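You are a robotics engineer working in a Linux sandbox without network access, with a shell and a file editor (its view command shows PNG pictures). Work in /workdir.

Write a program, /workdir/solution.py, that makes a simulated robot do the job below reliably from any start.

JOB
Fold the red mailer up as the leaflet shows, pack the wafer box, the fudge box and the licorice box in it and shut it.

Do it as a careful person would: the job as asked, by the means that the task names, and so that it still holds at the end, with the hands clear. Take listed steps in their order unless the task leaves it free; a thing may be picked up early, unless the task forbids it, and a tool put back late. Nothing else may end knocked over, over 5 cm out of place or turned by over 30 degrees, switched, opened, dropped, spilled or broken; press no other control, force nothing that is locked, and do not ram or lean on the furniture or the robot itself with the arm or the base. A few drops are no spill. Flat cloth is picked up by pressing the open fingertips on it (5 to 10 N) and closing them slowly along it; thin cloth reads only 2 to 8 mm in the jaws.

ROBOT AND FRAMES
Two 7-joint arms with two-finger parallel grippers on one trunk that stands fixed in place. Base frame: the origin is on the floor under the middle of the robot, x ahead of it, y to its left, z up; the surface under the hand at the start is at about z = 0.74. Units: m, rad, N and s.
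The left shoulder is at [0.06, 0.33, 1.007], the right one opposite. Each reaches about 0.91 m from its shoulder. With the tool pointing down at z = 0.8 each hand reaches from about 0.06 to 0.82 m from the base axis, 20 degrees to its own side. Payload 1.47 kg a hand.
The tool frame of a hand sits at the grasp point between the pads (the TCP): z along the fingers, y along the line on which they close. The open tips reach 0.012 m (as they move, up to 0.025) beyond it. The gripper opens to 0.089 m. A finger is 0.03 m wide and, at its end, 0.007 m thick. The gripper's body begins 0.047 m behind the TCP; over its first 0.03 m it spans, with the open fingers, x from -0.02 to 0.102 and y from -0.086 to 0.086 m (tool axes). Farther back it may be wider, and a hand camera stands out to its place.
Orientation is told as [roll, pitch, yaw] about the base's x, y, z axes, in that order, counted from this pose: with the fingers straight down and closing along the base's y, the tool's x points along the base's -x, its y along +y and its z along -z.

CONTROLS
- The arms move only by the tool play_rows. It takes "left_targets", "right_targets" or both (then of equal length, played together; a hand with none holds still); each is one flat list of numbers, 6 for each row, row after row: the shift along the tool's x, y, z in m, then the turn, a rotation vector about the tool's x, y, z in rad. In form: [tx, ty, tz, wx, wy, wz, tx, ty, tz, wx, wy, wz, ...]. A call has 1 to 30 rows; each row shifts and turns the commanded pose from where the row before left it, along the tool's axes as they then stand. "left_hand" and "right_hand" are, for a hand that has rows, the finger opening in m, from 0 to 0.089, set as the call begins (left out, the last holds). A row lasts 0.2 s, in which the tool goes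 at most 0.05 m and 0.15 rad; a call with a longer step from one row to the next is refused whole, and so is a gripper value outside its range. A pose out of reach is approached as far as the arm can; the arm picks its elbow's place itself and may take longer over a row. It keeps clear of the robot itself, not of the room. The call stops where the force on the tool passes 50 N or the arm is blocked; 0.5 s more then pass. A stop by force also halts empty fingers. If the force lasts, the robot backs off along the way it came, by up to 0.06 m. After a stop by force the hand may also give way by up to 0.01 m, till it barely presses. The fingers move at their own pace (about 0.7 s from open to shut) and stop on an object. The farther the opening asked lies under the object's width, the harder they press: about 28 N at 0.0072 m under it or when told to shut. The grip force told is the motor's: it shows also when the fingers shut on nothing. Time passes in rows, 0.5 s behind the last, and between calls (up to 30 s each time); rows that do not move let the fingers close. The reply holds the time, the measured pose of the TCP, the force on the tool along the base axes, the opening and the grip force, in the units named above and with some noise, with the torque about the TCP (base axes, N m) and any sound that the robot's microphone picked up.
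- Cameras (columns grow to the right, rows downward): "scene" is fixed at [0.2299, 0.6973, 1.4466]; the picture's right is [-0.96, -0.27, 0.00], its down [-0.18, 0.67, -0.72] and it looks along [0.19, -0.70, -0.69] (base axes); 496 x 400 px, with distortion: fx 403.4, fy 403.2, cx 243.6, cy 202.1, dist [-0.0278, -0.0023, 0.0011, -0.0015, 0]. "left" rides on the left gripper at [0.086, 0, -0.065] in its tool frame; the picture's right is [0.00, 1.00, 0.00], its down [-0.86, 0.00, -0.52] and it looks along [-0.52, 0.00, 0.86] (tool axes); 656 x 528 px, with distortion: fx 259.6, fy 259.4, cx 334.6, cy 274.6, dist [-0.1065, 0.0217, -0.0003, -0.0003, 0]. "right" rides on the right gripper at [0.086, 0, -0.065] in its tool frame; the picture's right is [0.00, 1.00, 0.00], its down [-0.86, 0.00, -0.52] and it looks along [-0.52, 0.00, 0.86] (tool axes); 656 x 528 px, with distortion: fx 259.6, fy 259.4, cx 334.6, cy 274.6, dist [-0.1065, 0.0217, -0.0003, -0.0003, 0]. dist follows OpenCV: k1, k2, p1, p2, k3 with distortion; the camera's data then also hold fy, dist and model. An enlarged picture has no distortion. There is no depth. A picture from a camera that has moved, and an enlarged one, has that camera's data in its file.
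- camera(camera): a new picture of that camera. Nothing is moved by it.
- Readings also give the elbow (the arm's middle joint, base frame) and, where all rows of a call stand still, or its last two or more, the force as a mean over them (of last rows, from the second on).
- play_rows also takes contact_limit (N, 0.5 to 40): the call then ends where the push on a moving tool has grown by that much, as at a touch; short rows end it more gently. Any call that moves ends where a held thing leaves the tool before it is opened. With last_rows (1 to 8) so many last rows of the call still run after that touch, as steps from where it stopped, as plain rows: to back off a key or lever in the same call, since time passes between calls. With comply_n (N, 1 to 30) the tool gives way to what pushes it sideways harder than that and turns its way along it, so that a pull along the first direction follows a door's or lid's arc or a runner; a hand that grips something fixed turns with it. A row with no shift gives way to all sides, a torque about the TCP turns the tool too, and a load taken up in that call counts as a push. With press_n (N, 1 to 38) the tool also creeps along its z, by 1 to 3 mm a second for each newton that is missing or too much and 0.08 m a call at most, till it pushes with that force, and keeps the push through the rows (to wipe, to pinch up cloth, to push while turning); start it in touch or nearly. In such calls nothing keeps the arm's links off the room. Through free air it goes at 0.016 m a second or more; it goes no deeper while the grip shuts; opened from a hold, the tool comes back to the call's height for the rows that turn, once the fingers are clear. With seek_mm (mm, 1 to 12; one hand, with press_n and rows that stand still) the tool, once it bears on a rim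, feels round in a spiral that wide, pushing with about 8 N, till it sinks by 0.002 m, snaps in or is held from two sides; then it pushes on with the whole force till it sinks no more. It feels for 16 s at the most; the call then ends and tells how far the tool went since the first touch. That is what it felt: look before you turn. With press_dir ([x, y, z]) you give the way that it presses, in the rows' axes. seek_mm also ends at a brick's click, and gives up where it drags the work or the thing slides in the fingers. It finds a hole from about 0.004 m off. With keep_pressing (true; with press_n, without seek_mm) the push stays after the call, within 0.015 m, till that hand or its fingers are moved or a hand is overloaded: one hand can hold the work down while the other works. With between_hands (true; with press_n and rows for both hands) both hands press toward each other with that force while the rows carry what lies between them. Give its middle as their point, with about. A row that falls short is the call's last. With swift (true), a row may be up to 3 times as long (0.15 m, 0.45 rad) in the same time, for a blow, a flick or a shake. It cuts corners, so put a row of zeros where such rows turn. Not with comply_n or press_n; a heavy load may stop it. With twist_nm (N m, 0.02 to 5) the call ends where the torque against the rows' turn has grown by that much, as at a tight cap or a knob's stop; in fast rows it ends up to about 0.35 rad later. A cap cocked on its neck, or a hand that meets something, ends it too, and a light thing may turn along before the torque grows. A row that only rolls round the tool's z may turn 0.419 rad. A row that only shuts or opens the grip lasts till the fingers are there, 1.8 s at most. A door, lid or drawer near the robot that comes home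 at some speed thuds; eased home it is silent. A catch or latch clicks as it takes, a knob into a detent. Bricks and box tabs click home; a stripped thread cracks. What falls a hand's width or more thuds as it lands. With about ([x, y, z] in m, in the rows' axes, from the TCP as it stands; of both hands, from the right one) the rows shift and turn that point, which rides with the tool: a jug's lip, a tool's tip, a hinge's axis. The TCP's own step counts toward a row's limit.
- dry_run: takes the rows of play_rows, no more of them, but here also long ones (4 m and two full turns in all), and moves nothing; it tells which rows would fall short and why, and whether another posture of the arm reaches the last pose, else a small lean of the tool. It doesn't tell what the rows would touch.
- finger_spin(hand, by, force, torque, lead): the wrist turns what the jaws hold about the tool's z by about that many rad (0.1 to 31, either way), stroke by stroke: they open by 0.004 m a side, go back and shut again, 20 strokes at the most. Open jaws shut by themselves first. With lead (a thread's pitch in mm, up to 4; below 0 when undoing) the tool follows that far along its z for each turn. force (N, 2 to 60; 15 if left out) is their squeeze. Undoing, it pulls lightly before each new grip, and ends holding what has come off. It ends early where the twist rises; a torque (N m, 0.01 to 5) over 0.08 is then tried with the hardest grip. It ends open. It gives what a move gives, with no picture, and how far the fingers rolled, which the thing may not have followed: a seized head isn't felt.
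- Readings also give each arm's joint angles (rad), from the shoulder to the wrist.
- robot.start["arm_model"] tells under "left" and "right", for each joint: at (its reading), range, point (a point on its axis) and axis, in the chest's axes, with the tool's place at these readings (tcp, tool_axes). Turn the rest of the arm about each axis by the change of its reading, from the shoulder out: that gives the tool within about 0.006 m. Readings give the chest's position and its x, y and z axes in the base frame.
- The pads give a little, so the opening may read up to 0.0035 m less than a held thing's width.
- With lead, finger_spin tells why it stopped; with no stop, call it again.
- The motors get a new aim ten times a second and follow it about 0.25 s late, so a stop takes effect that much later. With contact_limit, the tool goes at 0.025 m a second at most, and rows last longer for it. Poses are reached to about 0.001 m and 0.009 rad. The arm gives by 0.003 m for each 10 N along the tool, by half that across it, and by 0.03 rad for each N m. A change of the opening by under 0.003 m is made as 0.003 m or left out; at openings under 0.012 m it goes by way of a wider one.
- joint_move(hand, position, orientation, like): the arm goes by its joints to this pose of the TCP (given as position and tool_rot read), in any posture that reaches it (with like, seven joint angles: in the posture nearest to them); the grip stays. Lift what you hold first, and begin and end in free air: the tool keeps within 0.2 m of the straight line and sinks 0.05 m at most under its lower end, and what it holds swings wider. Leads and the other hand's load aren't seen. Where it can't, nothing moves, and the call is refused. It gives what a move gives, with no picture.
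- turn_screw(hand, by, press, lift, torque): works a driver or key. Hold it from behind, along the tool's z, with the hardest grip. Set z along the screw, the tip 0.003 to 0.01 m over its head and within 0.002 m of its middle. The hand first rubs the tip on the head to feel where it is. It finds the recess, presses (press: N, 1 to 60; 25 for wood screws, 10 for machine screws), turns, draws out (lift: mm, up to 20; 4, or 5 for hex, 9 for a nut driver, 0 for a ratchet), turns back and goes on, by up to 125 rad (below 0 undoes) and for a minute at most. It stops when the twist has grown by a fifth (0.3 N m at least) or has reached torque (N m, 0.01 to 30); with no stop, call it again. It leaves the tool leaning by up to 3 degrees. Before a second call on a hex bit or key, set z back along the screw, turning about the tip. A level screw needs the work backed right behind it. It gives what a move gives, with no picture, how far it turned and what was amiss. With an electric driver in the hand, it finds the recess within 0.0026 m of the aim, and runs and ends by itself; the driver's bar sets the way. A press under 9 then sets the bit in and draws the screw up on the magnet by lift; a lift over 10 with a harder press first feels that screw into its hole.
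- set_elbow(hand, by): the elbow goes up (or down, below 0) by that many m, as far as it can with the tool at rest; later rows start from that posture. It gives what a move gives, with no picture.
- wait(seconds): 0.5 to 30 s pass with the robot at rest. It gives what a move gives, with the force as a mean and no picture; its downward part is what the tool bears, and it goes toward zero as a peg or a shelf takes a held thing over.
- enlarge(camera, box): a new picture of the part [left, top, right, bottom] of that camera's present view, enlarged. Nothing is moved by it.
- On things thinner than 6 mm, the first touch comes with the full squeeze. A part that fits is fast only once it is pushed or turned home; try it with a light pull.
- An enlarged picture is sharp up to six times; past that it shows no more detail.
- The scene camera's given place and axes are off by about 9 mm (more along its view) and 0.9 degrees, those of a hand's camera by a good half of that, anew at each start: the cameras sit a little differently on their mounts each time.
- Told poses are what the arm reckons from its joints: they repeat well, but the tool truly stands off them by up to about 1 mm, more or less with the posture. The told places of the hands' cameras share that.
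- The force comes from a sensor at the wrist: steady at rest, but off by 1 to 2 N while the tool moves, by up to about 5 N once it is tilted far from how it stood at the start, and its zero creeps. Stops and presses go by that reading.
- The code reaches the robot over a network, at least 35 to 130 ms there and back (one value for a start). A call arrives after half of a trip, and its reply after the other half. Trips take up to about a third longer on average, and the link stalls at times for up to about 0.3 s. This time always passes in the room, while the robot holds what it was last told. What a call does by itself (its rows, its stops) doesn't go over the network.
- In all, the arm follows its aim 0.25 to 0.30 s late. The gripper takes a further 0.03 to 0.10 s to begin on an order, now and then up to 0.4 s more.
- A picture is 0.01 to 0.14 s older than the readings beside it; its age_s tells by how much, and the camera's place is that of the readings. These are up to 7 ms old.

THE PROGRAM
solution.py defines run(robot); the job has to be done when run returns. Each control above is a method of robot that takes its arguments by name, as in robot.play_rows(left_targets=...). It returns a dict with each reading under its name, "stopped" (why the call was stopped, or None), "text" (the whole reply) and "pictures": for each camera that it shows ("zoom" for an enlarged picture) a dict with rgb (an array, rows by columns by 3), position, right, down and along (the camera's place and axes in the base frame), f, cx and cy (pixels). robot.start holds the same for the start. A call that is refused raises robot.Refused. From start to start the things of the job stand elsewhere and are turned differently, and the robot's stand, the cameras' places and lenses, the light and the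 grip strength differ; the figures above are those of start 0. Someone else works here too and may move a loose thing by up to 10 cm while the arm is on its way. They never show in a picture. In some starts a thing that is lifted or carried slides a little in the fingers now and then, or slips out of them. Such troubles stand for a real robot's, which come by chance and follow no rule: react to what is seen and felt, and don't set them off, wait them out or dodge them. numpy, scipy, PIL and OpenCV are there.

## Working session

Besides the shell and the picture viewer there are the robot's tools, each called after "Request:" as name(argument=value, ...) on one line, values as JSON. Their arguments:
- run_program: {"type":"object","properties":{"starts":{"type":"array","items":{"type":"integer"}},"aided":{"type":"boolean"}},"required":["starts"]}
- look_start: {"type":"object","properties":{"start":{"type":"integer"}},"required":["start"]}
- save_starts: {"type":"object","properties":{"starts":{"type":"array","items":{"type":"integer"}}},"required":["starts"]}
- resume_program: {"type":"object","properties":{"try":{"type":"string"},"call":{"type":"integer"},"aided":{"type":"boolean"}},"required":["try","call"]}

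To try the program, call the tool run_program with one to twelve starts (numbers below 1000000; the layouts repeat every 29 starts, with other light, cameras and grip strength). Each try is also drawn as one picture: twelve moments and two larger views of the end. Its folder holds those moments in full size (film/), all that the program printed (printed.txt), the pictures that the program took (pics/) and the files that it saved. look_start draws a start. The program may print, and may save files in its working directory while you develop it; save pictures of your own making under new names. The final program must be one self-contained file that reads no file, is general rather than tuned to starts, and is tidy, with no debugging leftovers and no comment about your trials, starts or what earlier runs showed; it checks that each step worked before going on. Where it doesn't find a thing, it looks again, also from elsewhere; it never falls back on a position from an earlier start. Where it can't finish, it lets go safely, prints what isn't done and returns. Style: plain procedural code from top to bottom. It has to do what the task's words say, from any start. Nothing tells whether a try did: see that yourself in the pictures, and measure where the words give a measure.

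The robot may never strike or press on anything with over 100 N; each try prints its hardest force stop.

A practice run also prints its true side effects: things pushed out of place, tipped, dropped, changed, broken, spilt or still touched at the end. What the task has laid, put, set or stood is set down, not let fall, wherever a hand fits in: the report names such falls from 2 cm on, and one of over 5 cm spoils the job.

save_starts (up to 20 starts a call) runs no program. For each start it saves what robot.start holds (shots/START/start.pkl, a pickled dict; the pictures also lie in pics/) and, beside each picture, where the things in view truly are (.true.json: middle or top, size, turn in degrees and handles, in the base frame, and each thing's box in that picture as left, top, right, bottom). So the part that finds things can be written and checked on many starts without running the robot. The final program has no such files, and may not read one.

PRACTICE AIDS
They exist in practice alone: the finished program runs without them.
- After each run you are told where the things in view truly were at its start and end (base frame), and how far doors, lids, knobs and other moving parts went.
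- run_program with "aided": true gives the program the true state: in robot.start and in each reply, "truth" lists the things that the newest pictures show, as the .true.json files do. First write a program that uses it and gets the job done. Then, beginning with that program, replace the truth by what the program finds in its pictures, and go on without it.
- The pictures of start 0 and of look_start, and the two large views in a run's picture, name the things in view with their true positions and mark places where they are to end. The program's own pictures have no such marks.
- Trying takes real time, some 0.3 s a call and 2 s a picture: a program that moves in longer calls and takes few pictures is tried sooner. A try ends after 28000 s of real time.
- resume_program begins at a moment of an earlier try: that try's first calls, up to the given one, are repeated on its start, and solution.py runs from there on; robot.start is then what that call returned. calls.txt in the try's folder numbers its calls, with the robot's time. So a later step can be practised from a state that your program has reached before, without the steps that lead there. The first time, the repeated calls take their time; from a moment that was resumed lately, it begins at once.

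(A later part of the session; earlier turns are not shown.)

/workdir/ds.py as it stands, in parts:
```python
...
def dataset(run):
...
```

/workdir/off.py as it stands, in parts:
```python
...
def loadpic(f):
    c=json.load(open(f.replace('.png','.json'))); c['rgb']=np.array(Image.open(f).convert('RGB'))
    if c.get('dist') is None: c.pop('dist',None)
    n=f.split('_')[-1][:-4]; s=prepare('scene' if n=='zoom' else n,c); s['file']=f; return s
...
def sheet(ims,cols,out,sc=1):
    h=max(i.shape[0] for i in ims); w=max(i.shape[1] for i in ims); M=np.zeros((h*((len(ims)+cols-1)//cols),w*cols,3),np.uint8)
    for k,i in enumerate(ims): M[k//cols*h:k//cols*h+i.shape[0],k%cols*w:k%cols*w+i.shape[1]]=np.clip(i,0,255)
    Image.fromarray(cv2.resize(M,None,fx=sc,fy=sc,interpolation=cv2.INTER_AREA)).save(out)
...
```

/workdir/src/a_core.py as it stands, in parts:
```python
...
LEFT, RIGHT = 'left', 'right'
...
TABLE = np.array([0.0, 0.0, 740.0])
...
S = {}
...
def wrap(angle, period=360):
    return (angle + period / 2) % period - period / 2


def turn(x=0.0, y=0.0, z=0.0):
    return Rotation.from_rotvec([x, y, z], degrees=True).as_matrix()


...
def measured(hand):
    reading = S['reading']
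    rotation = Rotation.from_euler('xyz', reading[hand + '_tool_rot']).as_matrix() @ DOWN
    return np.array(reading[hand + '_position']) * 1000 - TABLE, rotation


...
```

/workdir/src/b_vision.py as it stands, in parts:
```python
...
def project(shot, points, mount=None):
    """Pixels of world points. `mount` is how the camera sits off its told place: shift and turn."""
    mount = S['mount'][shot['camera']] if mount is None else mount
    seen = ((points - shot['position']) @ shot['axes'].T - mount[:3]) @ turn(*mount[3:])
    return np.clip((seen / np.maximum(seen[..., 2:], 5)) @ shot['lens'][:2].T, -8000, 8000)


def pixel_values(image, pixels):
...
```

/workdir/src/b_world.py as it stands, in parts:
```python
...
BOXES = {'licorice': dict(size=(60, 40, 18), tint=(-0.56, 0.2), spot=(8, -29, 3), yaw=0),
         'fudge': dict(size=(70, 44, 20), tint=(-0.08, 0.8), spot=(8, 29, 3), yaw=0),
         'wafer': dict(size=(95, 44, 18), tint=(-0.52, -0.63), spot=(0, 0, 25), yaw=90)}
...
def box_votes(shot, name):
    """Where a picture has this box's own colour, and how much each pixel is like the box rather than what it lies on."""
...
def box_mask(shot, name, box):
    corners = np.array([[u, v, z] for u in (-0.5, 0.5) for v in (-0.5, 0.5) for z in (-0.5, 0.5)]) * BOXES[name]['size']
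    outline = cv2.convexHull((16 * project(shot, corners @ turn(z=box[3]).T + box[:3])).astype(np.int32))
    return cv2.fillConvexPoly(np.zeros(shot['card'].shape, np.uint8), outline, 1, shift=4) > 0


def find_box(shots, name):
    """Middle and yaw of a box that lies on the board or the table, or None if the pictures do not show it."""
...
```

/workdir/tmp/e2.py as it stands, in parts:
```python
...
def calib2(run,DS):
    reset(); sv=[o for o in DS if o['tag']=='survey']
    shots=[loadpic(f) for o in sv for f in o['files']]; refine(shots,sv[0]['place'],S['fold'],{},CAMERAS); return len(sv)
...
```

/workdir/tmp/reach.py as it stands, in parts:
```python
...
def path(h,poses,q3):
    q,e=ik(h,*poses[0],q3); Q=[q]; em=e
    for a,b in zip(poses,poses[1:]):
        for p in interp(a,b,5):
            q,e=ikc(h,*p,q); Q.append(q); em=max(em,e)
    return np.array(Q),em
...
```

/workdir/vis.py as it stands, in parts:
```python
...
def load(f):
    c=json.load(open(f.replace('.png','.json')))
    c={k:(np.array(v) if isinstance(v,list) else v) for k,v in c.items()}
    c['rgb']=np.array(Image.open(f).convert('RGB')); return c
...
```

```bash
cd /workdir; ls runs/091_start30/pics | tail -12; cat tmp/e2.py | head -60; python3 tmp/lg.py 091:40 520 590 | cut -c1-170
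```

```text
572_scene.json
572_scene.png
573_left.json
573_left.png
574_right.json
574_right.png
575_scene.json
575_scene.png
576_left.json
576_left.png
577_right.json
577_right.png
import sys; sys.path.insert(0,'/workdir'); sys.path.insert(0,'/workdir/tmp')
from v2 import *
def calib2(run,DS):
    reset(); sv=[o for o in DS if o['tag']=='survey']
    shots=[loadpic(f) for o in sv for f in o['files']]; refine(shots,sv[0]['place'],S['fold'],{},CAMERAS); return len(sv)
if __name__=='__main__':
  ims=[]
  for run in sys.argv[1:]:
    DS=dataset(run); n=calib(run,DS) if run<'087' else calib2(run,DS)
    for o in DS:
        if o['tag'] and o['tag'].startswith('fold_ears'):
            shots=[loadpic(f) for f in o['files']]; s=shots[0] if run<'087' else shots[-1]; S['place']=o['place']; S['fold']=dict(o['fold'])
            for e in ('back','front'): n_=s['camera']+' %s ear'%e; S['fold'][n_]=96
            locate([s]+[x for x in shots if x['camera']=='scene'],())
            for e in ('back','front'): n_=s['camera']+' %s ear'%e; print(run,short(n_),ear_angle(s,n_),'%.2f'%S['debug'],o['fold'][n_],end=' | ')
            print()
520 play_ r n10  tip[-26.5 -28.7 118.9] F[-0.  1. -0.] w46 M[499.  174.   -1.1] front=89 rfe=89 lfe=89 ro=90 lo=90 rt=90 ri=90 back=89 lt=93 rbe=89 lbe=89 li=86 
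521 camer  
522 play_ r n7  tip[ -25.8 -229.2  124.8] F[-0.  1. -0.] w46  
523 play_ r n6  tip[ -25.1 -228.6  287. ] F[0. 1. 0.] w46  
524 joint r n0  tip[ -52.7 -309.   276.9] F[-0.  1. -0.] w46  
525 play_ r n4  tip[ -53.  -308.5  276.8] F[ 0.  0. -0.] w88  
526 camer  carry_out:job
527 camer  carry_out:job
528 camer  carry_out:job
529 play_ r n1  tip[ -53.  -308.5  276.8] F[ 0.  1. -0.] w88  
530 joint r n0  tip[  58.5 -392.5  148.4] F[-0.  1.  0.] w88  
531 camer  
532 play_ r n1  tip[  58.4 -392.9  148.4] F[-0.  0.  0.] w88  
533 joint r n0  tip[  92.4 -425.   148.3] F[-0.  0.  0.] w88  
534 camer  
535 play_ r n3  tip[  93.3 -426.6   62.5] F[-0.  0.  0.] w66  
536 camer  
537 play_ r n1  tip[  93.9 -426.4   48.2] F[0. 0. 0.] w66  
538 play_ r n6 c5 tip[  94.  -425.9   18.2] F[0. 1. 0.] w66  
539 play_ r n6  tip[  94.1 -425.9   18.5] F[-0.  0.  3.] w43  
540 play_ r n4  tip[  93.1 -425.7  128.3] F[ 0.  1. -0.] w43  
541 joint r n0  tip[ -26.7 -229.8  124.5] F[-0.  0. -1.] w43  
542 camer  pack:carry_out
543 camer  pack:carry_out
544 camer  pack:carry_out
545 play_ r n9  tip[ -27.1 -111.   120.8] F[ 1.  0. -0.] w41  
546 play_ r n6  tip[ -27.2 -110.7  287.4] F[ 0.  0. -0.] w41  
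547 joint r n0  tip[ -53.1 -308.4  276.8] F[0. 1. 0.] w41  
548 play_ r n4  tip[ -53.1 -308.4  276.9] F[0. 1. 0.] w88  
549 camer  carry_out:job
550 camer  carry_out:job
551 camer  carry_out:job
552 play_ r n1  tip[ -53.1 -308.4  276.9] F[0. 1. 0.] w88  
553 joint r n0  tip[ -25.  -154.4  148.8] F[-0.  0.  0.] w88  
554 camer  
555 play_ r n3  tip[ -29.3 -149.5   62.3] F[-0.  0.  0.] w66  
556 camer  
557 play_ r n1  tip[ -25.4 -149.2   38.8] F[-0.  1.  0.] w66  
558 play_ r n6 c5 tip[ -26.3 -150.    15.9] F[-0.  0. -0.] w66 M[500.  176.   -1.1]  
559 play_ r n10  tip[ -27.1 -149.9  287. ] F[ 0.  1. -0.] w66  
560 joint r n0  tip[ -53.1 -310.9  276.6] F[0. 0. 0.] w66  
561 play_ r n4  tip[ -53.1 -310.9  276.6] F[0. 0. 0.] w88  
562 camer  carry_out:job
563 camer  carry_out:job
564 camer  carry_out:job
565 play_ r n1  tip[ -53.1 -310.9  276.6] F[-0.  0.  0.] w88  
566 joint r n0  tip[ -26.9 -156.5  148.4] F[-0.  1.  0.] w88  
567 camer  
568 play_ r n3  tip[ -28.8 -151.2   63.2] F[ 0.  1. -0.] w66  
569 camer  
570 play_ r n1  tip[ -26.  -151.6   38.7] F[0. 0. 0.] w66  
571 play_ r n6 c5 tip[ -24.  -151.6   15.1] F[-0.  0. -1.] w66  
572 play_ r n10  tip[ -25.5 -151.3  287.3] F[-0.  0. -0.] w66  
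573 joint r n0  tip[ -53.9 -311.9  276.7] F[-0.  0. -0.] w66  
574 play_ r n4  tip[ -54.1 -311.8  276.7] F[-0.  0. -0.] w88  
575 camer  carry_out:job
576 camer  carry_out:job
577 camer  carry_out:job
578 play_ r n1  tip[ -54.  -311.8  276.7] F[-0.  0. -0.] w88  
579 joint r n0  tip[ -26.2 -150.   139.1] F[-0.  0. -0.] w88  
580 camer  
581 play_ r n3  tip[ -29.9 -153.2   63. ] F[-0.  0.  0.] w66  
582 camer  
583 play_ r n1  tip[ -26.4 -153.1   39.6] F[-0.  1.  0.] w66  
584 play_ r n6 c5 tip[ -25.  -153.1   12.7] F[-1.  0.  1.] w66 M[500.  178.   -1.2]  
585 play_ r n10  tip[ -26.1 -152.5  286.9] F[-0.  0.  0.] w66  
586 joint r n0  tip[ -52.4 -312.8  276.8] F[-0.  0. -0.] w66  
587 play_ r n4  tip[ -52.4 -312.8  276.9] F[-0.  0. -0.] w88  
588 camer  carry_out:job
589 camer  carry_out:job
590 camer  carry_out:job
```

```bash
cd /workdir && cat > tmp/s1.py <<'EOF'
import sys,pickle,glob,numpy as np
sys.path.insert(0,'/workdir')
from off import *
# list all carries: time, box offset in the hand
for d in sorted(glob.glob('/workdir/runs/0[89][0-9]_*')+glob.glob('/workdir/runs/1*')):
    if d.split('/')[-1][:3]<sys.argv[1]: continue
    try: L=pickle.load(open(d+'/log.pkl','rb'))
    except Exception: continue
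    out=[]; held=None
    for i,(n,k,r,p,tag) in enumerate(L):
        if 'right_position' not in r: continue
        S['reading']=r; pos,R=measured(RIGHT); T={t['name']:t for t in r.get('truth',[]) if t['name'].endswith(' box')}
        g=k.get('right_hand')
        if held is None and g is not None and 0.036<g<0.0415 and len(k.get('right_targets',[]))==36 and r['right_gripper_force']>1 and pos[2]<70 and pos[1]<80:
            held=dict(t=r['t'],i=i+1,p=pos,d=0,s='',f=r['right_gripper_force'],o=None)
        if held:
            held['d']+=np.linalg.norm(pos-held['p']); held['p']=pos
            near=[(np.linalg.norm(np.array(t['centre'])*1000-TABLE-pos),nm,R.T@(np.array(t['centre'])*1000-TABLE-pos)) for nm,t in T.items()]
            if near and min(near)[0]<50:
                o=min(near)[2]; held['n']=min(near)[1][:3]
                if held['o'] is None: held['o']=o
                elif np.linalg.norm(o-held['o'])>2.5: held['s']+=' slide%s@%.1fs'%(o-held['o'],r['t']-held['t']); held['o']=o
            if r['right_gripper_force']<1.2:
                out.append('%s#%d f%.0f %.1fs %dmm%s%s'%(held.get('n'),held['i'],held['f'],r['t']-held['t'],held['d'],held['s'],'' if g and g>0.045 else ' LOST z%.0f'%pos[2])); held=None
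    if out: print(d.split('/')[-1],' | '.join(out))
EOF
python3 tmp/s1.py 085
```

```text
085_start1 lic#434 f8 14.0s 645mm | fud#453 f5 15.3s 775mm | waf#472 f5 13.9s 802mm slide[2.4 0.9 7.3]@13.9s
085_start17 lic#430 f7 17.1s 704mm | fud#453 f5 14.3s 680mm slide[0.4 0.4 4.5]@14.3s | waf#472 f5 15.6s 587mm slide[2.6 0.4 8.6]@15.6s
086_start17 lic#83 f8 19.2s 711mm | fud#106 f6 15.7s 689mm slide[2.7 0.3 2. ]@15.7s
088_start46 lic#472 f8 1.5s 111mm LOST z150 | lic#486 f6 21.6s 711mm | fud#516 f5 19.0s 696mm | waf#542 f4 17.6s 617mm slide[2.4 1.9 7.5]@17.6s
088_start47 lic#525 f6 21.7s 586mm | fud#551 f6 23.2s 726mm | waf#581 f5 16.3s 604mm slide[3.3 0.9 8.5]@16.3s
089_start29 lic#490 f10 18.7s 573mm | fud#519 f8 18.7s 704mm | waf#545 f5 16.7s 718mm slide[ 1.9 -1.   8.6]@16.7s
089_start34 lic#491 f9 20.9s 615mm | fud#517 f5 20.9s 756mm | waf#543 f5 15.5s 788mm slide[ 3.9 -0.4  8.3]@15.5s
089_start36 lic#476 f6 1.3s 110mm LOST z150 | lic#490 f6 17.7s 734mm | fud#519 f4 23.0s 734mm slide[ 1.7 -0.5  3.8]@13.8s | waf#549 f3 17.3s 584mm slide[3.5 1.8 8.2]@17.3s
089_start37 lic#451 f7 20.3s 689mm | fud#477 f6 23.0s 676mm | waf#503 f5 16.3s 563mm slide[2.7 0.2 8.7]@16.3s
090_start31 lic#498 f8 24.9s 684mm slide[ 0.9 -1.7  1.8]@5.4s slide[ 1.5  2.2 -0.4]@9.2s | fud#528 f5 18.7s 705mm | waf#554 f5 17.0s 731mm slide[1.3 1.4 7. ]@17.0s
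090_start38 lic#480 f8 22.7s 621mm | fud#510 f5 17.3s 612mm | waf#536 f5 17.8s 593mm slide[3.9 0.3 7.7]@17.8s
090_start39 lic#467 f8 23.3s 631mm | fud#501 f7 23.9s 714mm | waf#531 f5 21.4s 730mm slide[4.  1.3 8.4]@21.4s
090_start41 lic#483 f9 18.5s 656mm | fud#516 f9 18.5s 783mm | waf#542 f5 17.0s 795mm slide[3.6 0.1 9.1]@17.0s
091_start30 lic#515 f8 23.1s 669mm
091_start32 lic#498 f7 17.6s 780mm | fud#536 f8 18.1s 775mm | waf#563 f5 21.7s 690mm slide[1.9 0.  7.5]@21.7s
091_start40 lic#509 f8 21.2s 735mm slide[-1.9 -1.3  1.5]@6.4s | fud#539 f9 9.0s 466mm slide[ 0.8 -0.3  7.2]@6.4s LOST z144
091_start42 lic#492 f8 18.5s 571mm slide[1.3 1.3 2.6]@5.5s | fud#531 f7 23.8s 737mm | waf#562 f5 16.9s 695mm slide[3.1 0.6 7.5]@16.9s
091_start43 lic#495 f8 20.6s 583mm | fud#522 f7 21.8s 708mm | waf#549 f5 20.5s 731mm slide[3.5 1.9 8.8]@20.5s
```

```bash
cd /workdir && python3 - <<'EOF'
import sys; sys.path.insert(0,'/workdir')
from off import *
ims=[np.array(Image.open('runs/091_start30/pics/%s.png'%f).convert('RGB')) for f in ('575_scene','576_left','577_right')]
import glob
fs=sorted(glob.glob('runs/091_start40/pics/*_right.png')); print(fs[-8:])
ims+=[np.array(Image.open(f).convert('RGB')) for f in fs[-3:]]
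sheet(ims,3,'tmp/o.png',0.75)
EOF
```

```text
['runs/091_start40/pics/590_right.png', 'runs/091_start40/pics/598_right.png', 'runs/091_start40/pics/601_right.png', 'runs/091_start40/pics/603_right.png', 'runs/091_start40/pics/611_right.png', 'runs/091_start40/pics/614_right.png', 'runs/091_start40/pics/616_right.png', 'runs/091_start40/pics/624_right.png']
```

View /workdir/tmp/o.png

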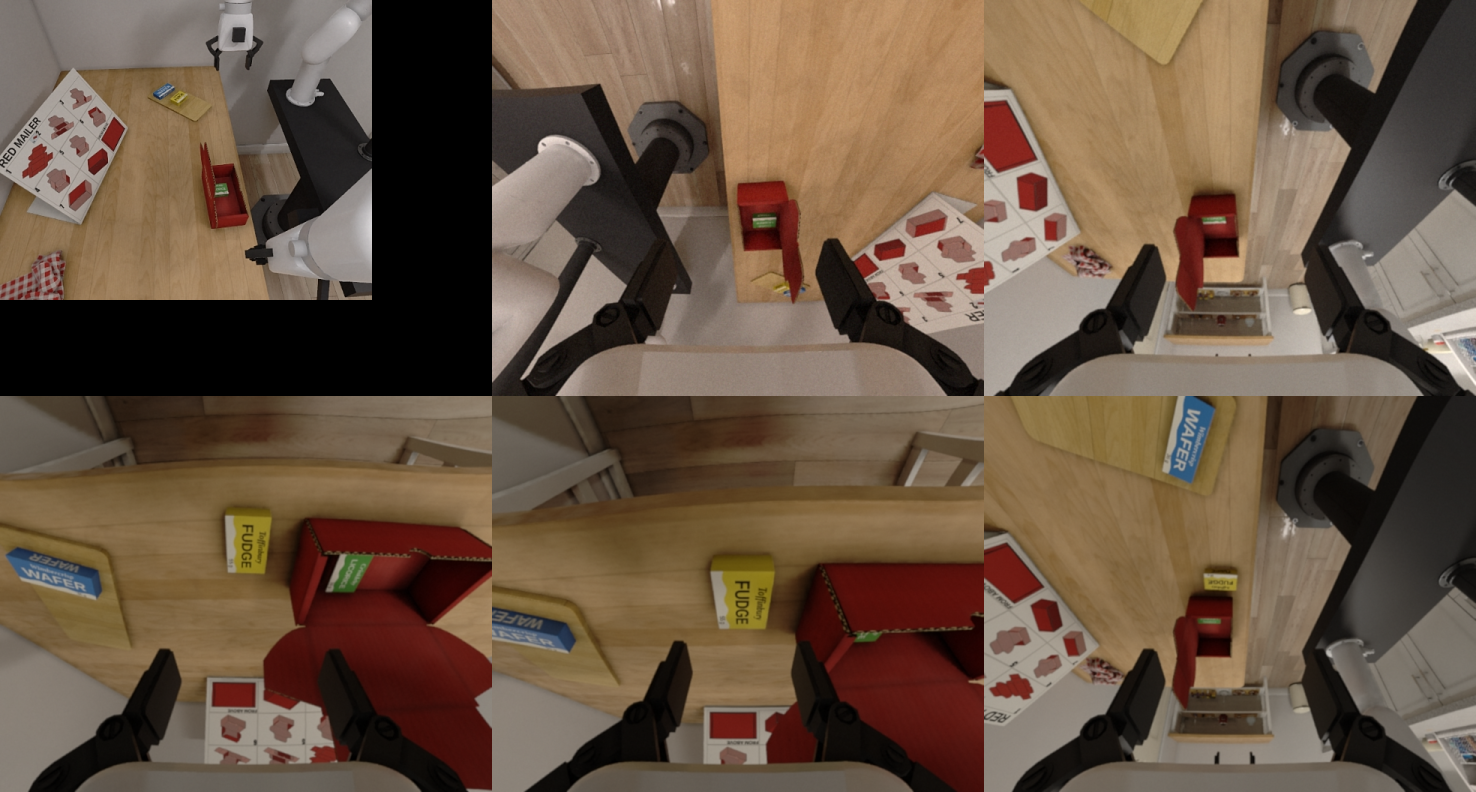

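```bash
cd /workdir && cat ds.py | head -40; cat tmp/v2.py | head -30; cat > tmp/b5.py <<'EOF'
import sys; sys.path.insert(0,'/workdir'); sys.path.insert(0,'/workdir/tmp')
from e2 import *
ims=[]
for run in sys.argv[1:]:
    DS=dataset(run); calib2(run,DS); sv=[o for o in DS if o['tag']=='survey']; fs=[f for o in sv for f in o['files']]
    L=pickle.load(open('/workdir/runs/%s/log.pkl'%run,'rb')); T={}
    for n,k,r,p,tag in L[:60]: T.update({t['name']:t for t in r.get('truth',[])})
    b=np.array([*(np.array(T['fudge box']['centre'])*1000-TABLE),T['fudge box']['yaw']])
    for f in fs:
        s=loadpic(f); m=box_mask(s,'fudge',b)
        if m.sum()<30: continue
        own,lk=box_votes(s,'fudge'); logs=np.log(s['rgb']+6); t=logs[...,:2]-logs[...,1:]; t=t-np.median(t[s['wood']],axis=0)
        print(run,f[-13:],m.sum(),'own %.2f like %.2f'%(own[m].mean(),lk[m].mean()),np.round(np.percentile(t[m],[25,50,75],axis=0).T,2).tolist(),'own total',own.sum())
        ys,xs=np.nonzero(m); c=(int(xs.mean()),int(ys.mean()))
        if len(ims)<24: ims+=[cv2.resize(cv2.getRectSubPix(i.astype(np.uint8),(90,90),c),None,fx=2,fy=2) for i in (np.clip(s['rgb'],0,255),np.dstack([own*255,(lk+0.3)*190,m*120]))]
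sheet(ims,8,'/workdir/tmp/o.png')
EOF
python3 tmp/b5.py 091_start30 091_start32 091_start40
```

```text
# dataset of looks with truth
from off import *
def dataset(run):
    d='/workdir/runs/'+run; L=pickle.load(open(d+'/log.pkl','rb')); files=sorted(glob.glob(d+'/pics/*.png')); out=[]; TT={}; last=None; k=0; reading=None
    files=[f for f in files if not os.path.basename(f).startswith('000_')]
    for i,(n,kw,r,p,tag) in enumerate(L):
        TT.update({t['name'].replace('red mailer ',''):t for t in r.get('truth',[])})
        if 'left_position' in r: reading=r
        if n in('camera','enlarge'):
            if last!=i-1: out.append(dict(call=i+1,tag=tag,files=[],reading=reading,fresh=set()))
            last=i; o=out[-1]; o['files'].append(files[k]); k+=1; D['T']=TT
            o['fresh']|=set(true_fold({t['name'].replace('red mailer ',''):t for t in r.get('truth',[])} or {'x':{}}))
            if 'red mailer' in TT: o.update(place=true_place(TT),fold=dict({n:0. for n in PANELS},**true_fold(TT)),boxes=true_boxes())
    return out
import os
import sys; sys.path.insert(0,'/workdir')
from ds import *
rng=np.random.default_rng(1)
def calib(run,DS):
    reset(); sv=[o for o in DS if o['tag']=='survey']; nxt=DS[len(sv)]
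    shots=[loadpic(f) for o in sv+[nxt] for f in o['files']]+[loadpic(f) for f in glob.glob('/workdir/runs/%s/pics/000_*.png'%run)]
    refine(shots,sv[0]['place'],S['fold'],{},('left','right','scene'))
    return len(sv)
def usable(o):
    shots=[loadpic(f) for f in o['files'][:3]]
    return [s for k,s in enumerate(shots) if k!=1 or s['position'][2]>230]
if __name__=='__main__':
  for run in sys.argv[1:]:
    DS=dataset(run); n=calib(run,DS); last=DS[0]['fold']
    for i,o in enumerate(DS[n:],n):
        shots=usable(o); creases=()
        for k,v in o['fold'].items():
            if abs(v-last[k])>20: S['fold'][k]=v+rng.uniform(-5,5)
        last=o['fold']
        if o['tag'].startswith('lift_edge'):
            creases={'fold_front_wall':('front',),'start_back_wall':('back',),'raise_side':(shots[0]['camera']+' inner',)}[o['tag'].split(':')[1]]
        t=time.time(); p,S['fold'],good,wrong=fit_mailer(shots,o['place']+rng.uniform(-1,1,3)*[6,6,2],creases)
        err={short(k):'%.0f/%.0f'%(S['fold'][k],o['fold'][k]) for k in o['fresh'] if abs(S['fold'][k]-o['fold'][k])>4}
        print(i,o['tag'][:24],len(shots),(p-o['place']).round(1),good,'%.3f'%wrong,' '.join(a+'='+b for a,b in err.items()),*['%s:%.1f/%.1f'%(short(k),S['fold'][k],o['fold'][k]) for k in creases])
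091_start30 006_scene.png 339 own 0.63 like 0.47 [[-0.09, -0.08, -0.04], [0.38, 0.57, 0.7]] own total 227
091_start30 /009_left.png 939 own 0.00 like 0.75 [[-0.15, -0.15, -0.04], [-0.28, -0.27, -0.2]] own total 10
091_start30 010_scene.png 339 own 0.33 like 0.68 [[-0.17, -0.12, -0.07], [-0.3, 0.06, 0.57]] own total 111
091_start30 013_scene.png 339 own 0.00 like 1.00 [[-0.19, -0.19, -0.19], [-0.32, -0.32, -0.32]] own total 0
091_start30 016_scene.png 339 own 0.24 like 0.73 [[-0.16, -0.15, -0.09], [-0.3, -0.27, 0.44]] own total 81
091_start30 021_right.png 2217 own 0.52 like 0.38 [[-0.09, -0.07, -0.02], [0.38, 0.49, 0.97]] own total 1174
091_start30 032_scene.png 339 own 0.63 like 0.46 [[-0.09, -0.08, -0.04], [0.38, 0.57, 0.71]] own total 223
091_start30 /033_left.png 300 own 0.41 like 0.20 [[-0.1, -0.07, -0.03], [0.18, 0.36, 0.69]] own total 124
091_start32 /006_left.png 1265 own 0.47 like 0.33 [[-0.09, -0.07, -0.03], [0.35, 0.45, 0.87]] own total 699
091_start32 007_scene.png 462 own 0.20 like 0.09 [[-0.12, -0.09, -0.07], [-0.17, 0.06, 0.41]] own total 126
091_start32 /010_left.png 872 own 0.34 like 0.18 [[-0.09, -0.05, -0.04], [-0.18, 0.28, 0.65]] own total 357
091_start32 011_scene.png 462 own 0.67 like 0.48 [[-0.09, -0.08, -0.04], [0.37, 0.52, 0.63]] own total 337
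091_start32 /014_left.png 576 own 0.50 like 0.30 [[-0.08, -0.05, -0.02], [0.32, 0.46, 0.79]] own total 323
091_start32 015_scene.png 462 own 0.00 like 1.00 [[-0.19, -0.19, -0.18], [-0.3, -0.3, -0.29]] own total 0
091_start32 020_right.png 2889 own 0.67 like 0.53 [[-0.09, -0.07, -0.05], [0.4, 0.51, 0.69]] own total 2151
091_start32 025_right.png 3054 own 0.39 like 0.40 [[-0.09, -0.05, 0.03], [0.33, 0.49, 0.98]] own total 1369
091_start32 028_right.png 1178 own 0.44 like 0.32 [[-0.09, -0.06, -0.02], [0.31, 0.42, 0.85]] own total 598
091_start32 031_scene.png 462 own 0.65 like 0.61 [[-0.11, -0.09, -0.05], [0.36, 0.55, 0.67]] own total 318
091_start32 /032_left.png 283 own 0.43 like 0.21 [[-0.08, -0.05, -0.02], [0.25, 0.39, 0.67]] own total 123
091_start40 006_scene.png 378 own 0.34 like 0.73 [[-0.17, -0.11, -0.07], [-0.32, 0.1, 0.65]] own total 150
091_start40 /009_left.png 982 own 0.74 like 0.69 [[-0.09, -0.08, -0.03], [0.45, 0.58, 0.84]] own total 778
091_start40 010_scene.png 378 own 0.60 like 0.53 [[-0.1, -0.09, -0.04], [0.21, 0.62, 0.74]] own total 266
091_start40 013_scene.png 378 own 0.65 like 0.66 [[-0.09, -0.07, -0.01], [0.47, 0.67, 0.87]] own total 300
091_start40 016_scene.png 378 own 0.37 like 0.24 [[-0.07, -0.03, 0.01], [-0.08, 0.39, 0.58]] own total 171
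091_start40 021_right.png 2213 own 0.69 like 0.77 [[-0.09, -0.07, -0.03], [0.52, 0.62, 1.01]] own total 1726
091_start40 026_right.png 576 own 0.61 like 0.99 [[-0.03, -0.01, 0.04], [0.85, 0.92, 1.22]] own total 588
091_start40 032_scene.png 378 own 0.00 like 0.95 [[-0.19, -0.18, -0.16], [-0.33, -0.32, -0.28]] own total 0
091_start40 /033_left.png 314 own 0.62 like 0.44 [[-0.08, -0.05, -0.02], [0.34, 0.52, 0.81]] own total 196
091_start40 034_right.png 3201 own 0.76 like 0.89 [[-0.09, -0.09, -0.07], [0.67, 0.81, 0.88]] own total 2834
```

View /workdir/tmp/o.png

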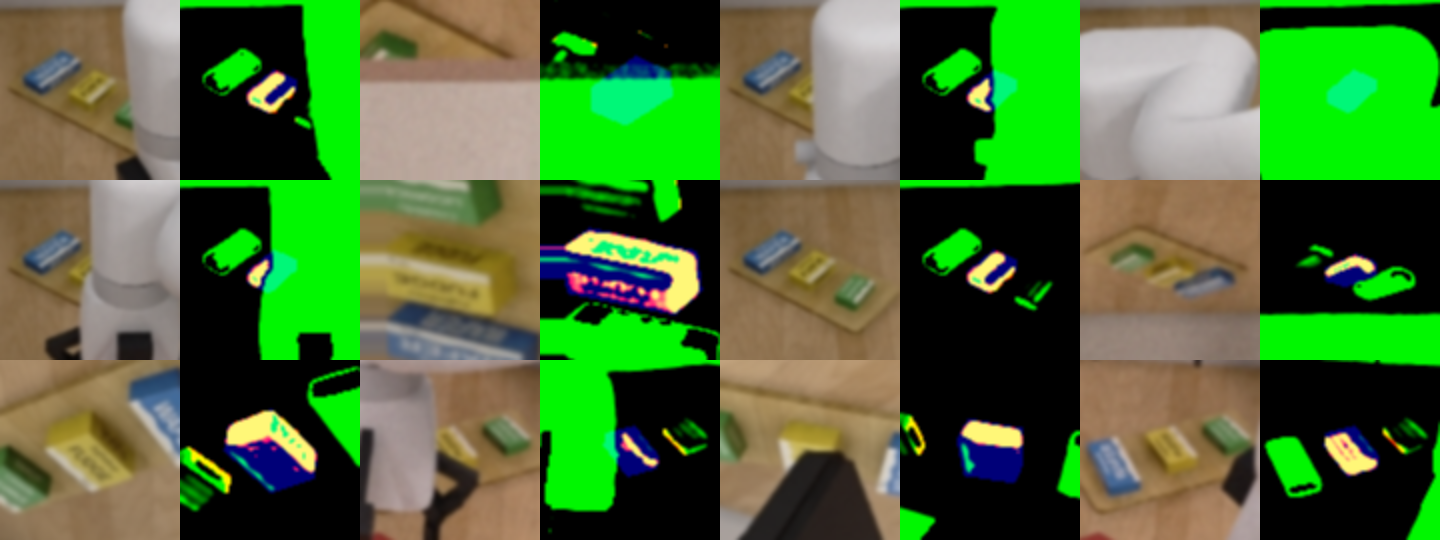

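```bash
cd /workdir && cat > tmp/b6.py <<'EOF'
import sys; sys.path.insert(0,'/workdir'); sys.path.insert(0,'/workdir/tmp')
from e2 import *
import multiprocessing as mp
def one(run):
    try: DS=dataset(run)
    except Exception as e: return []
    calib2(run,DS); out=[]
    L=pickle.load(open('/workdir/runs/%s/log.pkl'%run,'rb')); T={}
    for n,k,r,p,tag in L[:120]: T.update({t['name']:t for t in r.get('truth',[])})
    B={n:np.array([*(np.array(T[n+' box']['centre'])*1000-TABLE),T[n+' box']['yaw']]) for n in BOXES}
    for o in DS:
        for f in o['files']:
            if not f.endswith('right.png'): continue
            c=json.load(open(f.replace('.png','.json'))); p=np.array(c['position'])*1000-TABLE
            if o['tag']=='survey' or (np.linalg.norm(p[:2]-B['fudge'][:2])<260 and o['tag'] is None):
                out.append(dict(run=run,file=f,tag=o['tag'],boxes=o.get('boxes',B) if o['tag'] is None else B,mount=dict(S['mount']),place=o.get('place'),fold=o.get('fold')))
    return out
if __name__=='__main__':
    runs=[d.split('/')[-1] for d in sorted(glob.glob('/workdir/runs/08[89]_*')+glob.glob('/workdir/runs/09*'))]
    with mp.Pool(6) as P: R=sum(P.map(one,runs),[])
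    pickle.dump(R,open('/workdir/tmp/boxviews.pkl','wb')); print(len(R))
    done=set()
    for o in R:
        b=o['boxes'].get('fudge')
        if o['tag'] or b is None or o['run'] in done: continue
        S['mount']=o['mount']; s=loadpic(o['file'])
        if np.linalg.norm(s['position'][:2]-b[:2])>170: continue
        logs=np.log(s['rgb']+6); t=logs[...,:2]-logs[...,1:]; t=t-np.median(t[s['wood']],axis=0)
        g=lambda us,vs,z: pixel_values(t,project(s,np.array([[u,v,z] for u in us for v in vs])@turn(z=b[3]).T+b[:3]))
        top=g(range(-30,31,2),range(-18,19,2),10); brd=g([-46,-44,-42,42,44,46],range(-25,26,2),-10)
        print(o['run'],'top',np.round(np.percentile(top[:,1],[5,15,25,50,75,95]),2).tolist(),round(float(np.median(top[:,0])),2),'board',np.round(np.percentile(brd[:,1],[10,50,75]),2).tolist(),round(float(np.median(brd[:,0])),2)); done.add(o['run'])
EOF
nproc; python3 tmp/b6.py
```

```text
2
215
088_start46 top [-0.27, -0.17, 0.36, 0.48, 0.58, 0.66] -0.09 board [0.08, 0.27, 0.4] -0.02
088_start47 top [-0.3, -0.16, 0.11, 0.46, 0.64, 0.79] -0.1 board [-0.19, 0.32, 0.38] -0.01
089_start29 top [-0.25, 0.04, 0.41, 0.54, 0.62, 0.72] -0.09 board [0.01, 0.36, 0.52] -0.01
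089_start34 top [-0.26, 0.37, 0.58, 0.67, 0.72, 0.86] -0.09 board [0.15, 0.31, 0.64] -0.02
089_start36 top [-0.31, -0.01, 0.48, 0.58, 0.68, 0.77] -0.09 board [0.0, 0.12, 0.54] -0.03
089_start37 top [-0.27, 0.03, 0.14, 0.37, 0.53, 0.65] -0.1 board [-0.11, 0.25, 0.51] -0.02
090_start31 top [-0.37, -0.1, 0.49, 0.67, 0.76, 0.85] -0.1 board [0.16, 0.28, 0.62] -0.03
090_start38 top [-0.25, -0.08, 0.03, 0.19, 0.35, 0.51] -0.1 board [-0.1, 0.23, 0.44] -0.03
090_start39 top [-0.27, 0.19, 0.56, 0.73, 0.82, 0.9] -0.09 board [0.15, 0.35, 0.65] -0.02
090_start41 top [-0.22, 0.31, 0.42, 0.49, 0.53, 0.58] -0.09 board [-0.04, 0.32, 0.43] -0.01
091_start30 top [-0.24, -0.02, 0.67, 0.79, 0.84, 1.01] -0.08 board [0.13, 0.37, 0.75] -0.02
091_start32 top [-0.22, 0.31, 0.46, 0.54, 0.6, 0.7] -0.09 board [0.04, 0.16, 0.51] -0.02
091_start40 top [-0.32, -0.19, 0.38, 0.51, 0.58, 0.64] -0.1 board [-0.16, 0.22, 0.52] -0.03
091_start42 top [-0.28, 0.29, 0.45, 0.64, 0.74, 0.79] -0.09 board [0.08, 0.37, 0.62] -0.01
091_start43 top [-0.31, 0.05, 0.41, 0.57, 0.64, 0.7] -0.09 board [-0.05, 0.3, 0.53] -0.02
```

```bash
cd /workdir && cat > tmp/b7.py <<'EOF'
import sys; sys.path.insert(0,'/workdir'); sys.path.insert(0,'/workdir/tmp')
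from off import *
import multiprocessing as mp
R=pickle.load(open('/workdir/tmp/boxviews.pkl','rb'))
old=box_votes
def new(shot,name):
    logs = np.log(shot['rgb'] + 6)
    tints = logs[..., :2] - logs[..., 1:]
    tints = tints - np.median(tints[shot['wood']], axis=0)
    off = lambda tint: np.linalg.norm((tints - tint) * (K, 1), axis=2)
    white, own = np.array([-0.16, -0.32]), np.array(BOXES[name]['tint'])
    blend = np.clip((tints - white) @ (own - white) / np.sum((own - white) ** 2), 0, 1.3)
    printed = off(white + blend[..., None] * (own - white))
    likeness = np.clip((np.minimum(off((0, 0)), off((-0.03, 0.18))) - printed) / 0.1 + B0, -0.3, 1)
    return (np.linalg.norm(tints - own, axis=2) < 0.35) & ~shot['card'], np.where(shot['card'] | (shot['rgb'][..., 0] < 60) & (blend < 0.6), -0.3, likeness)
def one(a):
    global K,B0,box_votes
    o,cfg=a
    if cfg: K,B0=cfg
    box_votes=new if cfg else old
    S['mount']=o['mount']; S['table']=(190,900); s=loadpic(o['file']); out=[]
    for n,b in o['boxes'].items():
        d=np.linalg.norm(s['position'][:2]-b[:2]); m=box_mask(s,n,b)
        if b[1]>60 or b[2]>25 or m.sum()<300 or m[0].any() or m[-1].any() or m[:,0].any() or m[:,-1].any() or old(s,n)[0][m].mean()<0.2: continue
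        f=find_box([s],n)
        out.append((n,o['tag'] or ('close' if d<190 else 'mid'),o['file'],None if f is None else np.array([np.linalg.norm(f[:2]-b[:2]),abs(f[2]-b[2]),abs(wrap(f[3]-b[3],180))])))
    return out
if __name__=='__main__':
  for cfg in eval(sys.argv[1]):
    with mp.Pool(2) as P: E=sum(P.map(one,[(o,cfg) for o in R[::int(sys.argv[2])]]),[])
    print(cfg)
    for n in BOXES:
        for tag in ('close','survey'):
            e=[x[3] for x in E if x[0]==n and x[1]==tag]; g=np.array([x for x in e if x is not None])
            print('  ',n,tag,len(e),'none',len(e)-len(g),'xy',np.percentile(g[:,0],[50,90,100]),'z wrong',int((g[:,1]>4).sum()),'yaw',np.percentile(g[:,2],[50,90,100]))
EOF
time python3 tmp/b7.py "[None,(2.5,0.0)]" 2
```

```text
None
   licorice close 18 none 0 xy [1.4 2.3 3. ] z wrong 0 yaw [0.5 1.  1.5]
   licorice survey 27 none 1 xy [ 1.5  3.8 18.9] z wrong 1 yaw [1. 5. 6.]
   fudge close 35 none 0 xy [1.8 3.8 6.7] z wrong 2 yaw [1.  2.3 9.5]
   fudge survey 17 none 0 xy [ 5.1 14.4 25.1] z wrong 2 yaw [ 0.5 25.3 79.5]
   wafer close 29 none 0 xy [1.4 3.2 4.5] z wrong 0 yaw [0. 1. 1.]
   wafer survey 9 none 0 xy [ 2.2 13.7 44.6] z wrong 0 yaw [ 1.  21.5 81.5]
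(2.5, 0.0)
   licorice close 18 none 0 xy [1.4 2.3 3. ] z wrong 0 yaw [0.5 1.  1.5]
   licorice survey 27 none 1 xy [ 1.5  3.8 18.9] z wrong 1 yaw [1. 5. 6.]
   fudge close 35 none 0 xy [1.8 3.8 6.7] z wrong 2 yaw [1.  2.3 9.5]
   fudge survey 17 none 0 xy [ 5.1 14.4 25.1] z wrong 2 yaw [ 0.5 25.3 79.5]
   wafer close 29 none 0 xy [1.4 3.2 4.5] z wrong 0 yaw [0. 1. 1.]
   wafer survey 9 none 0 xy [ 2.2 13.7 44.6] z wrong 0 yaw [ 1.  21.5 81.5]
real	0m28.934s
user	0m50.194s
sys	0m3.103s
```

```bash
cd /workdir && sed -i "s/    box_votes=new if cfg else old/    sys.modules['off'].box_votes=new if cfg else old/; s/global K,B0,box_votes/global K,B0/" tmp/b7.py && time python3 tmp/b7.py "[(2.5,0.0),(2.5,0.3),(4,0.0),(1.5,0.0)]" 2
```

```text
(2.5, 0.0)
   licorice close 18 none 0 xy [1.8 2.7 3. ] z wrong 0 yaw [0.5 1.  1. ]
   licorice survey 27 none 1 xy [1.6 4.2 6.4] z wrong 0 yaw [1.  4.2 5. ]
   fudge close 35 none 0 xy [1.1 2.  2.2] z wrong 0 yaw [0.5 1.  1. ]
   fudge survey 17 none 0 xy [ 2.1  8.3 16.4] z wrong 1 yaw [ 1.  30.9 77. ]
   wafer close 29 none 0 xy [2.2 4.4 6.7] z wrong 0 yaw [0.5 1.  1.5]
   wafer survey 9 none 0 xy [ 1.6 10.9 34.4] z wrong 1 yaw [ 0.5 21.4 83. ]
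(2.5, 0.3)
   licorice close 18 none 0 xy [1.8 2.7 3. ] z wrong 0 yaw [0.5 1.  4. ]
   licorice survey 27 none 1 xy [1.9 3.6 6.7] z wrong 0 yaw [1.  4.  4.5]
   fudge close 35 none 0 xy [1.  1.8 2.5] z wrong 0 yaw [0.5 1.  1.5]
   fudge survey 17 none 0 xy [ 2.   8.3 16.4] z wrong 1 yaw [ 1.  31.2 77. ]
   wafer close 29 none 0 xy [2.  4.4 6.7] z wrong 0 yaw [0.5 1.  2. ]
   wafer survey 9 none 0 xy [ 2.5 10.9 34.4] z wrong 1 yaw [ 0.5 21.4 83. ]
(4, 0.0)
   licorice close 18 none 0 xy [1.8 2.6 2.7] z wrong 0 yaw [0.2 1.  1. ]
   licorice survey 27 none 1 xy [1.6 3.6 6.4] z wrong 0 yaw [1. 4. 8.]
   fudge close 35 none 0 xy [1.1 1.9 2.7] z wrong 0 yaw [0.5 1.  1. ]
   fudge survey 17 none 0 xy [ 2.  12.8 18.6] z wrong 1 yaw [ 1.  20.4 73.5]
   wafer close 29 none 0 xy [1.8 5.  6.7] z wrong 0 yaw [0.5 1.  2. ]
   wafer survey 9 none 0 xy [ 3.2 10.9 34.4] z wrong 1 yaw [ 1. 23. 83.]
(1.5, 0.0)
   licorice close 18 none 0 xy [1.5 2.6 3. ] z wrong 0 yaw [0.5 1.  1. ]
   licorice survey 27 none 1 xy [2.2 4.2 6.4] z wrong 0 yaw [1.  4.  4.5]
   fudge close 35 none 0 xy [1.4 2.5 5.6] z wrong 0 yaw [0.5 1.  1.5]
   fudge survey 17 none 0 xy [4.1 8.1 9.6] z wrong 1 yaw [ 2.  51.2 79. ]
   wafer close 29 none 0 xy [2.2 4.4 6.7] z wrong 0 yaw [0. 1. 2.]
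   wafer survey 9 none 1 xy [2.1 5.  5. ] z wrong 0 yaw [0.8 3.6 7.5]
real	1m0.336s
user	1m44.738s
sys	0m6.562s
```

```bash
cd /workdir && sed -i "s/(shot\['rgb'\]\[..., 0\] < 60) & (blend < 0.6)/(shot['rgb'][..., 0] < 60) \& (blend < BL)/; s/global K,B0/global K,B0,BL/; s/if cfg: K,B0=cfg/if cfg: K,B0,BL=cfg/" tmp/b7.py && time python3 tmp/b7.py "[(2.5,0.15,0.3),(2.5,0.15,-1),(2.5,0.15,0.9)]" 2 | grep -v survey
```

```text
(2.5, 0.15, 0.3)
   licorice close 18 none 0 xy [1.8 2.7 3. ] z wrong 0 yaw [0.5 1.  1. ]
   fudge close 35 none 0 xy [1.  2.  2.2] z wrong 0 yaw [0.5 1.  1.5]
   wafer close 29 none 0 xy [1.1 3.3 4.5] z wrong 0 yaw [0.5 1.  1. ]
(2.5, 0.15, -1)
   licorice close 18 none 0 xy [1.8 2.7 3. ] z wrong 0 yaw [0.5 1.  1. ]
   fudge close 35 none 0 xy [ 1.1  2.2 37.1] z wrong 0 yaw [ 0.5  1.3 89. ]
   wafer close 29 none 0 xy [1.1 2.4 3.5] z wrong 0 yaw [0.5 0.6 1. ]
(2.5, 0.15, 0.9)
   licorice close 18 none 0 xy [1.8 2.7 3. ] z wrong 0 yaw [0.5 1.  1. ]
   fudge close 35 none 0 xy [1.1 2.  2.2] z wrong 0 yaw [0.5 1.  2. ]
   wafer close 29 none 0 xy [ 3.6  8.7 10.6] z wrong 0 yaw [0.5 1.  1.5]
real	0m46.435s
user	1m19.898s
sys	0m5.247s
```

```bash
cd /workdir && python3 tmp/lg.py 091:33 404 458 | cut -c1-150 | grep -v camer; ls runs/091_start33/film | head -20; cat geo.py | head -50
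```

```text
404 play_ r n27  tip[  6.4 -75.1  55.1] F[0. 0. 2.] w54 M[494.  169.   -3.8] back=85 lbe=100 lo=48 front=87 lt=4 lfe=95 rbe=99 ro=91 li=34 ri=108 rt=1
405 play_ r n2  tip[ 14.3 -73.9  41.6] F[-0.  0.  2.] w44 rbe=96 ri=124 rt=10 
406 play_ r n2  tip[ 16.1 -80.6  35.9] F[0. 1. 0.] w29 rbe=90 ri=140 rfe=90 
407 play_ r n1  tip[ 16.2 -80.4  35.7] F[-2. -1.  3.] w29  
408 play_ r n2  tip[ 16.  -85.2  34.7] F[-0.  1.  4.] w20 ri=133 rt=30 
409 play_ r n4  tip[ 16.4 -89.2  31.6] F[-0.  1.  3.] w12 ri=124 rt=51 
410 play_ r n1  tip[ 15.2 -90.   24.5] F[-1.  0.  1.] w11 ri=123 rt=55 
411 play_ r n1  tip[ 15.7 -89.8  24.5] F[-0.  0.  2.] w11  
412 play_ r n1  tip[ 15.9 -90.6  24. ] F[1. 2. 0.] w9 ri=120 rt=59 
413 play_ r n1  tip[ 15.9 -90.6  24. ] F[-0. -1.  4.] w9  
414 play_ r n1  tip[ 15.9 -90.5  24. ] F[-2. -2.  7.] w9  
415 play_ r n1  tip[ 15.9 -90.5  23.9] F[-2. -3. 11.] w9  
416 play_ r n1  tip[ 16.  -90.6  24. ] F[-3. -3. 13.] w9  
417 play_ r n4  tip[ 16.2 -89.7  24.9] F[2. 2. 2.] w24 ri=119 rt=51 
418 play_ r n3  tip[-23.6 -89.2  87. ] F[0. 1. 0.] w24 ro=52 ri=78 rt=33 
419 play_ r n7  tip[-23.3 -88.8 289.5] F[0. 0. 0.] w24  
420 joint r n0  tip[ 125.1 -115.5  421.5] F[0. 1. 0.] w24  
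421 joint r n0  tip[ 163.  -150.4  546.6] F[ 0.  0. -0.] w24  
422 joint r n0  tip[ 125.1 -193.   554.5] F[0. 1. 1.] w24  
423 joint r n0  tip[  66.9 -243.5  429.2] F[0. 1. 0.] w24  
424 joint r n0  tip[ -32.4 -305.   276.3] F[-0.  1.  1.] w24  
425 play_ r n4  tip[ -32.1 -304.7  276.6] F[-0.  0.  0.] w88  
426 play_ l n10  tip[ -4.5  49.8 274.6] F[ 0.  1. -0.] w0  
427 joint l n0  tip[-72.7 261.5 276.4] F[ 0. -0.  0.] w0  
428 play_ l n4  tip[-72.6 261.4 276.4] F[0. 0. 0.] w88  
432 play_ l n1  tip[-72.7 261.4 286.3] F[-0.  0.  0.] w88  
433 joint l n0  tip[  0.1  49.  286.8] F[-0.  0.  0.] w88  
437 play_ l n9  tip[-0.1 48.3 53.6] F[ 0. -0.  0.] w0  
438 play_ l n2  tip[ 0.4 48.6  9.8] F[0. 1. 0.] w0  
439 play_ l n6 c4 tip[ 2.2 48.5  5.1] F[-0.  1.  1.] w0  
440 play_ l n8 p26 tip[ 1.4 48.6  3.9] F[-3.  3. 27.] w0  
441 play_ r n1  tip[ -33.1 -304.5  286.5] F[-0.  1. -0.] w88  
442 joint r n0  tip[   7.7 -110.3  291.5] F[-0.  0.  0.] w88  
445 play_ r n7  tip[   8.2 -111.   127.4] F[0. 0. 1.] w64  
446 play_ r n10  tip[  16.9 -107.5   54.6] F[ 4.  3. 12.] w66 rbe=83 ro=50 ri=86 rfe=87 
447 play_ r n6  tip[ 13.2 -78.6  51.8] F[-0. -7.  7.] w57 back=92 rbe=136 ro=83 rt=29 rfe=98 
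448 play_ r n1  tip[ 14.3 -80.1  50. ] F[ -7. -14.  18.] w55 ri=89 rt=27 
449 play_ r n2  tip[ 18.5 -82.4  43.3] F[-2. -5. 14.] w54 rbe=134 rw=2 
450 play_ r n2  tip[ 19.3 -89.2  38.5] F[ 0. -4. 10.] w42 rbe=132 
451 play_ r n4  tip[ 19.2 -89.6  38.5] F[-1. -2. 12.] w42  
452 play_ r n1  tip[ 19.3 -89.5  38.2] F[-2. -5. 21.] w42  
453 play_ r n1  tip[ 19.3 -89.5  38. ] F[-3. -6. 24.] w42  
454 play_ r n1  tip[ 19.1 -89.4  37.8] F[-4. -6. 26.] w42  
455 play_ r n1  tip[ 19.2 -89.2  37.6] F[-3. -4. 28.] w42 ri=86 rt=29 
456 play_ r n1  tip[ 19.1 -88.9  37.3] F[-4. -5. 32.] w42 ri=83 rt=33 
457 play_ r n4  tip[ 18.7 -89.2  37.3] F[-0. -2. 12.] w42  
458 play_ r n1  tip[ 18.7 -89.1  37.3] F[-3. -6. 20.] w42  
00_0s.png
01_69s.png
02_153s.png
03_305s.png
04_403s.png
05_507s.png
06_610s.png
07_720s.png
08_785s.png
09_873s.png
10_915s.png
11_982s.png
import numpy as np, cv2
from scipy.spatial.transform import Rotation as Rot
def rv(v): return Rot.from_rotvec(v).as_matrix()
R0=np.diag([-1.,1,-1])
def ori(yaw,lean_u=0,lean_v=0):
    return rv(np.radians([-lean_v,lean_u,0.]))@rv([0,0,np.radians(yaw)])@R0
def sym(p): return p+[(u,-v) for u,v in p[::-1]]
PAN={'base':(None,None,None,[(-51.5,-93.4),(51.5,-93.4),(51.5,93.4),(-51.5,93.4)]),
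 'front':('base',(-51.5,0),(0,1),sym([(-51.5,89.9),(-114,89.9)])),
 'back':('base',(51.5,0),(0,-1),sym([(51.5,89.9),(114.6,89.9)])),
 'lid':('back',(114.6,0),(0,-1),sym([(114.6,82.1),(214.5,82.1)])),
 'tuck':('lid',(214.5,0),(0,-1),sym([(214.5,77),(252,77),(264,71),(270,57)]))}
for n,s in (('L',1),('R',-1)):
    m=lambda p:[(u,s*v) for u,v in p]
    ear=[(54.5,89.9),(54.5,132),(58,135),(97,135),(110,112),(112,89.9)]
    PAN['bear'+n]=('back',(0,s*89.9),(s,0),m(ear))
    PAN['fear'+n]=('front',(0,s*89.9),(s,0),m([(-u,v) for u,v in ear]))
    PAN['wing'+n]=('lid',(0,s*82.1),(s,0),m([(117,82.1),(124,100),(140,119),(165,137),(192,137),(211,82.1)]))
    PAN['outer'+n]=('base',(0,s*93.4),(s,0),m([(-53,93.4),(53,93.4),(53,156.4),(-53,156.4)]))
    PAN['top'+n]=('outer'+n,(0,s*156.4),(s,0),m([(-50,156.4),(50,156.4),(50,163.2),(-50,163.2)]))
    PAN['inner'+n]=('top'+n,(0,s*163.2),(s,0),m([(-49.5,163.2),(49.5,163.2),(46,224),(-46,224)]))
def frames(A):
    F={'base':(np.eye(3),np.array([0,0,1.5]))}
    for k,(par,piv,ax,_) in PAN.items():
        if par is None: continue
        R,t=F[par]; Q=rv(np.radians(A.get(k,0))*np.array([*ax,0.])); p=np.array([*piv,0.])
        F[k]=(R@Q,t+R@(p-Q@p))
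    return F
def boxpts(x,y,z,st=3.):
    g=[np.linspace(a,b,max(2,int(abs(b-a)/st)+1)) for a,b in (x,y,z)]
    P=np.stack(np.meshgrid(*g,indexing='ij'),-1); m=np.zeros(P.shape[:3],bool)
    m[[0,-1]]=True; m[:,[0,-1]]=True; m[:,:,[0,-1]]=True
    return P[m]
def seg(a,b,hx,r):
    n=int(np.linalg.norm(np.subtract(a,b))/3)+2
    return np.vstack([boxpts((-hx,hx),(-r,r),(-r,r),5)+[0,*(np.array(a)+(np.subtract(b,a))*t)] for t in np.linspace(0,1,n)])
def tiplen(g): return np.interp(g,[0,20,50,65,89],[24.2,25.0,22.8,19.7,12])
def gripper(g=0):
    T=tiplen(g); parts={}
    el=np.array([np.interp(g,[0,45,89],[50,70,86]),np.interp(g,[0,45,89],[-36,-49,-66])])
    pad=np.vstack([boxpts((-15.4,15.4),(g/2,g/2+6),(T-38,T),2),boxpts((-9,9),(g/2+6,g/2+13),(T-38,T-9),2)])
    link=np.vstack([seg((g/2+10,T-44),(g/2+29,T-60),13,5),seg((g/2+29,T-60),el+[-5,-4],7,4),seg((g/2+9,T-44),(g/4+15,-50),14,5)])
    parts['pad']=np.vstack([pad,pad*[1,-1,1]]); parts['link']=np.vstack([link,link*[1,-1,1]])
    b=[]
    for z in np.arange(-45,-290,-4.):
        hx=np.interp(z,[-150,-45],[37,24]); hy=np.interp(z,[-150,-100,-45],[40,50,51])
        t=np.linspace(0,2*np.pi,60); e=0.5 if z>-150 else 1
        b.append(np.c_[hx*np.sign(np.cos(t))*abs(np.cos(t))**e,hy*np.sign(np.sin(t))*abs(np.sin(t))**e,z+0*t])
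    b.append(boxpts((-20,20),(-46,46),(-46,-45),5))
    parts['body']=np.vstack(b); parts['block']=boxpts((-57,-33),(-15,15),(-116,-80),4)
```

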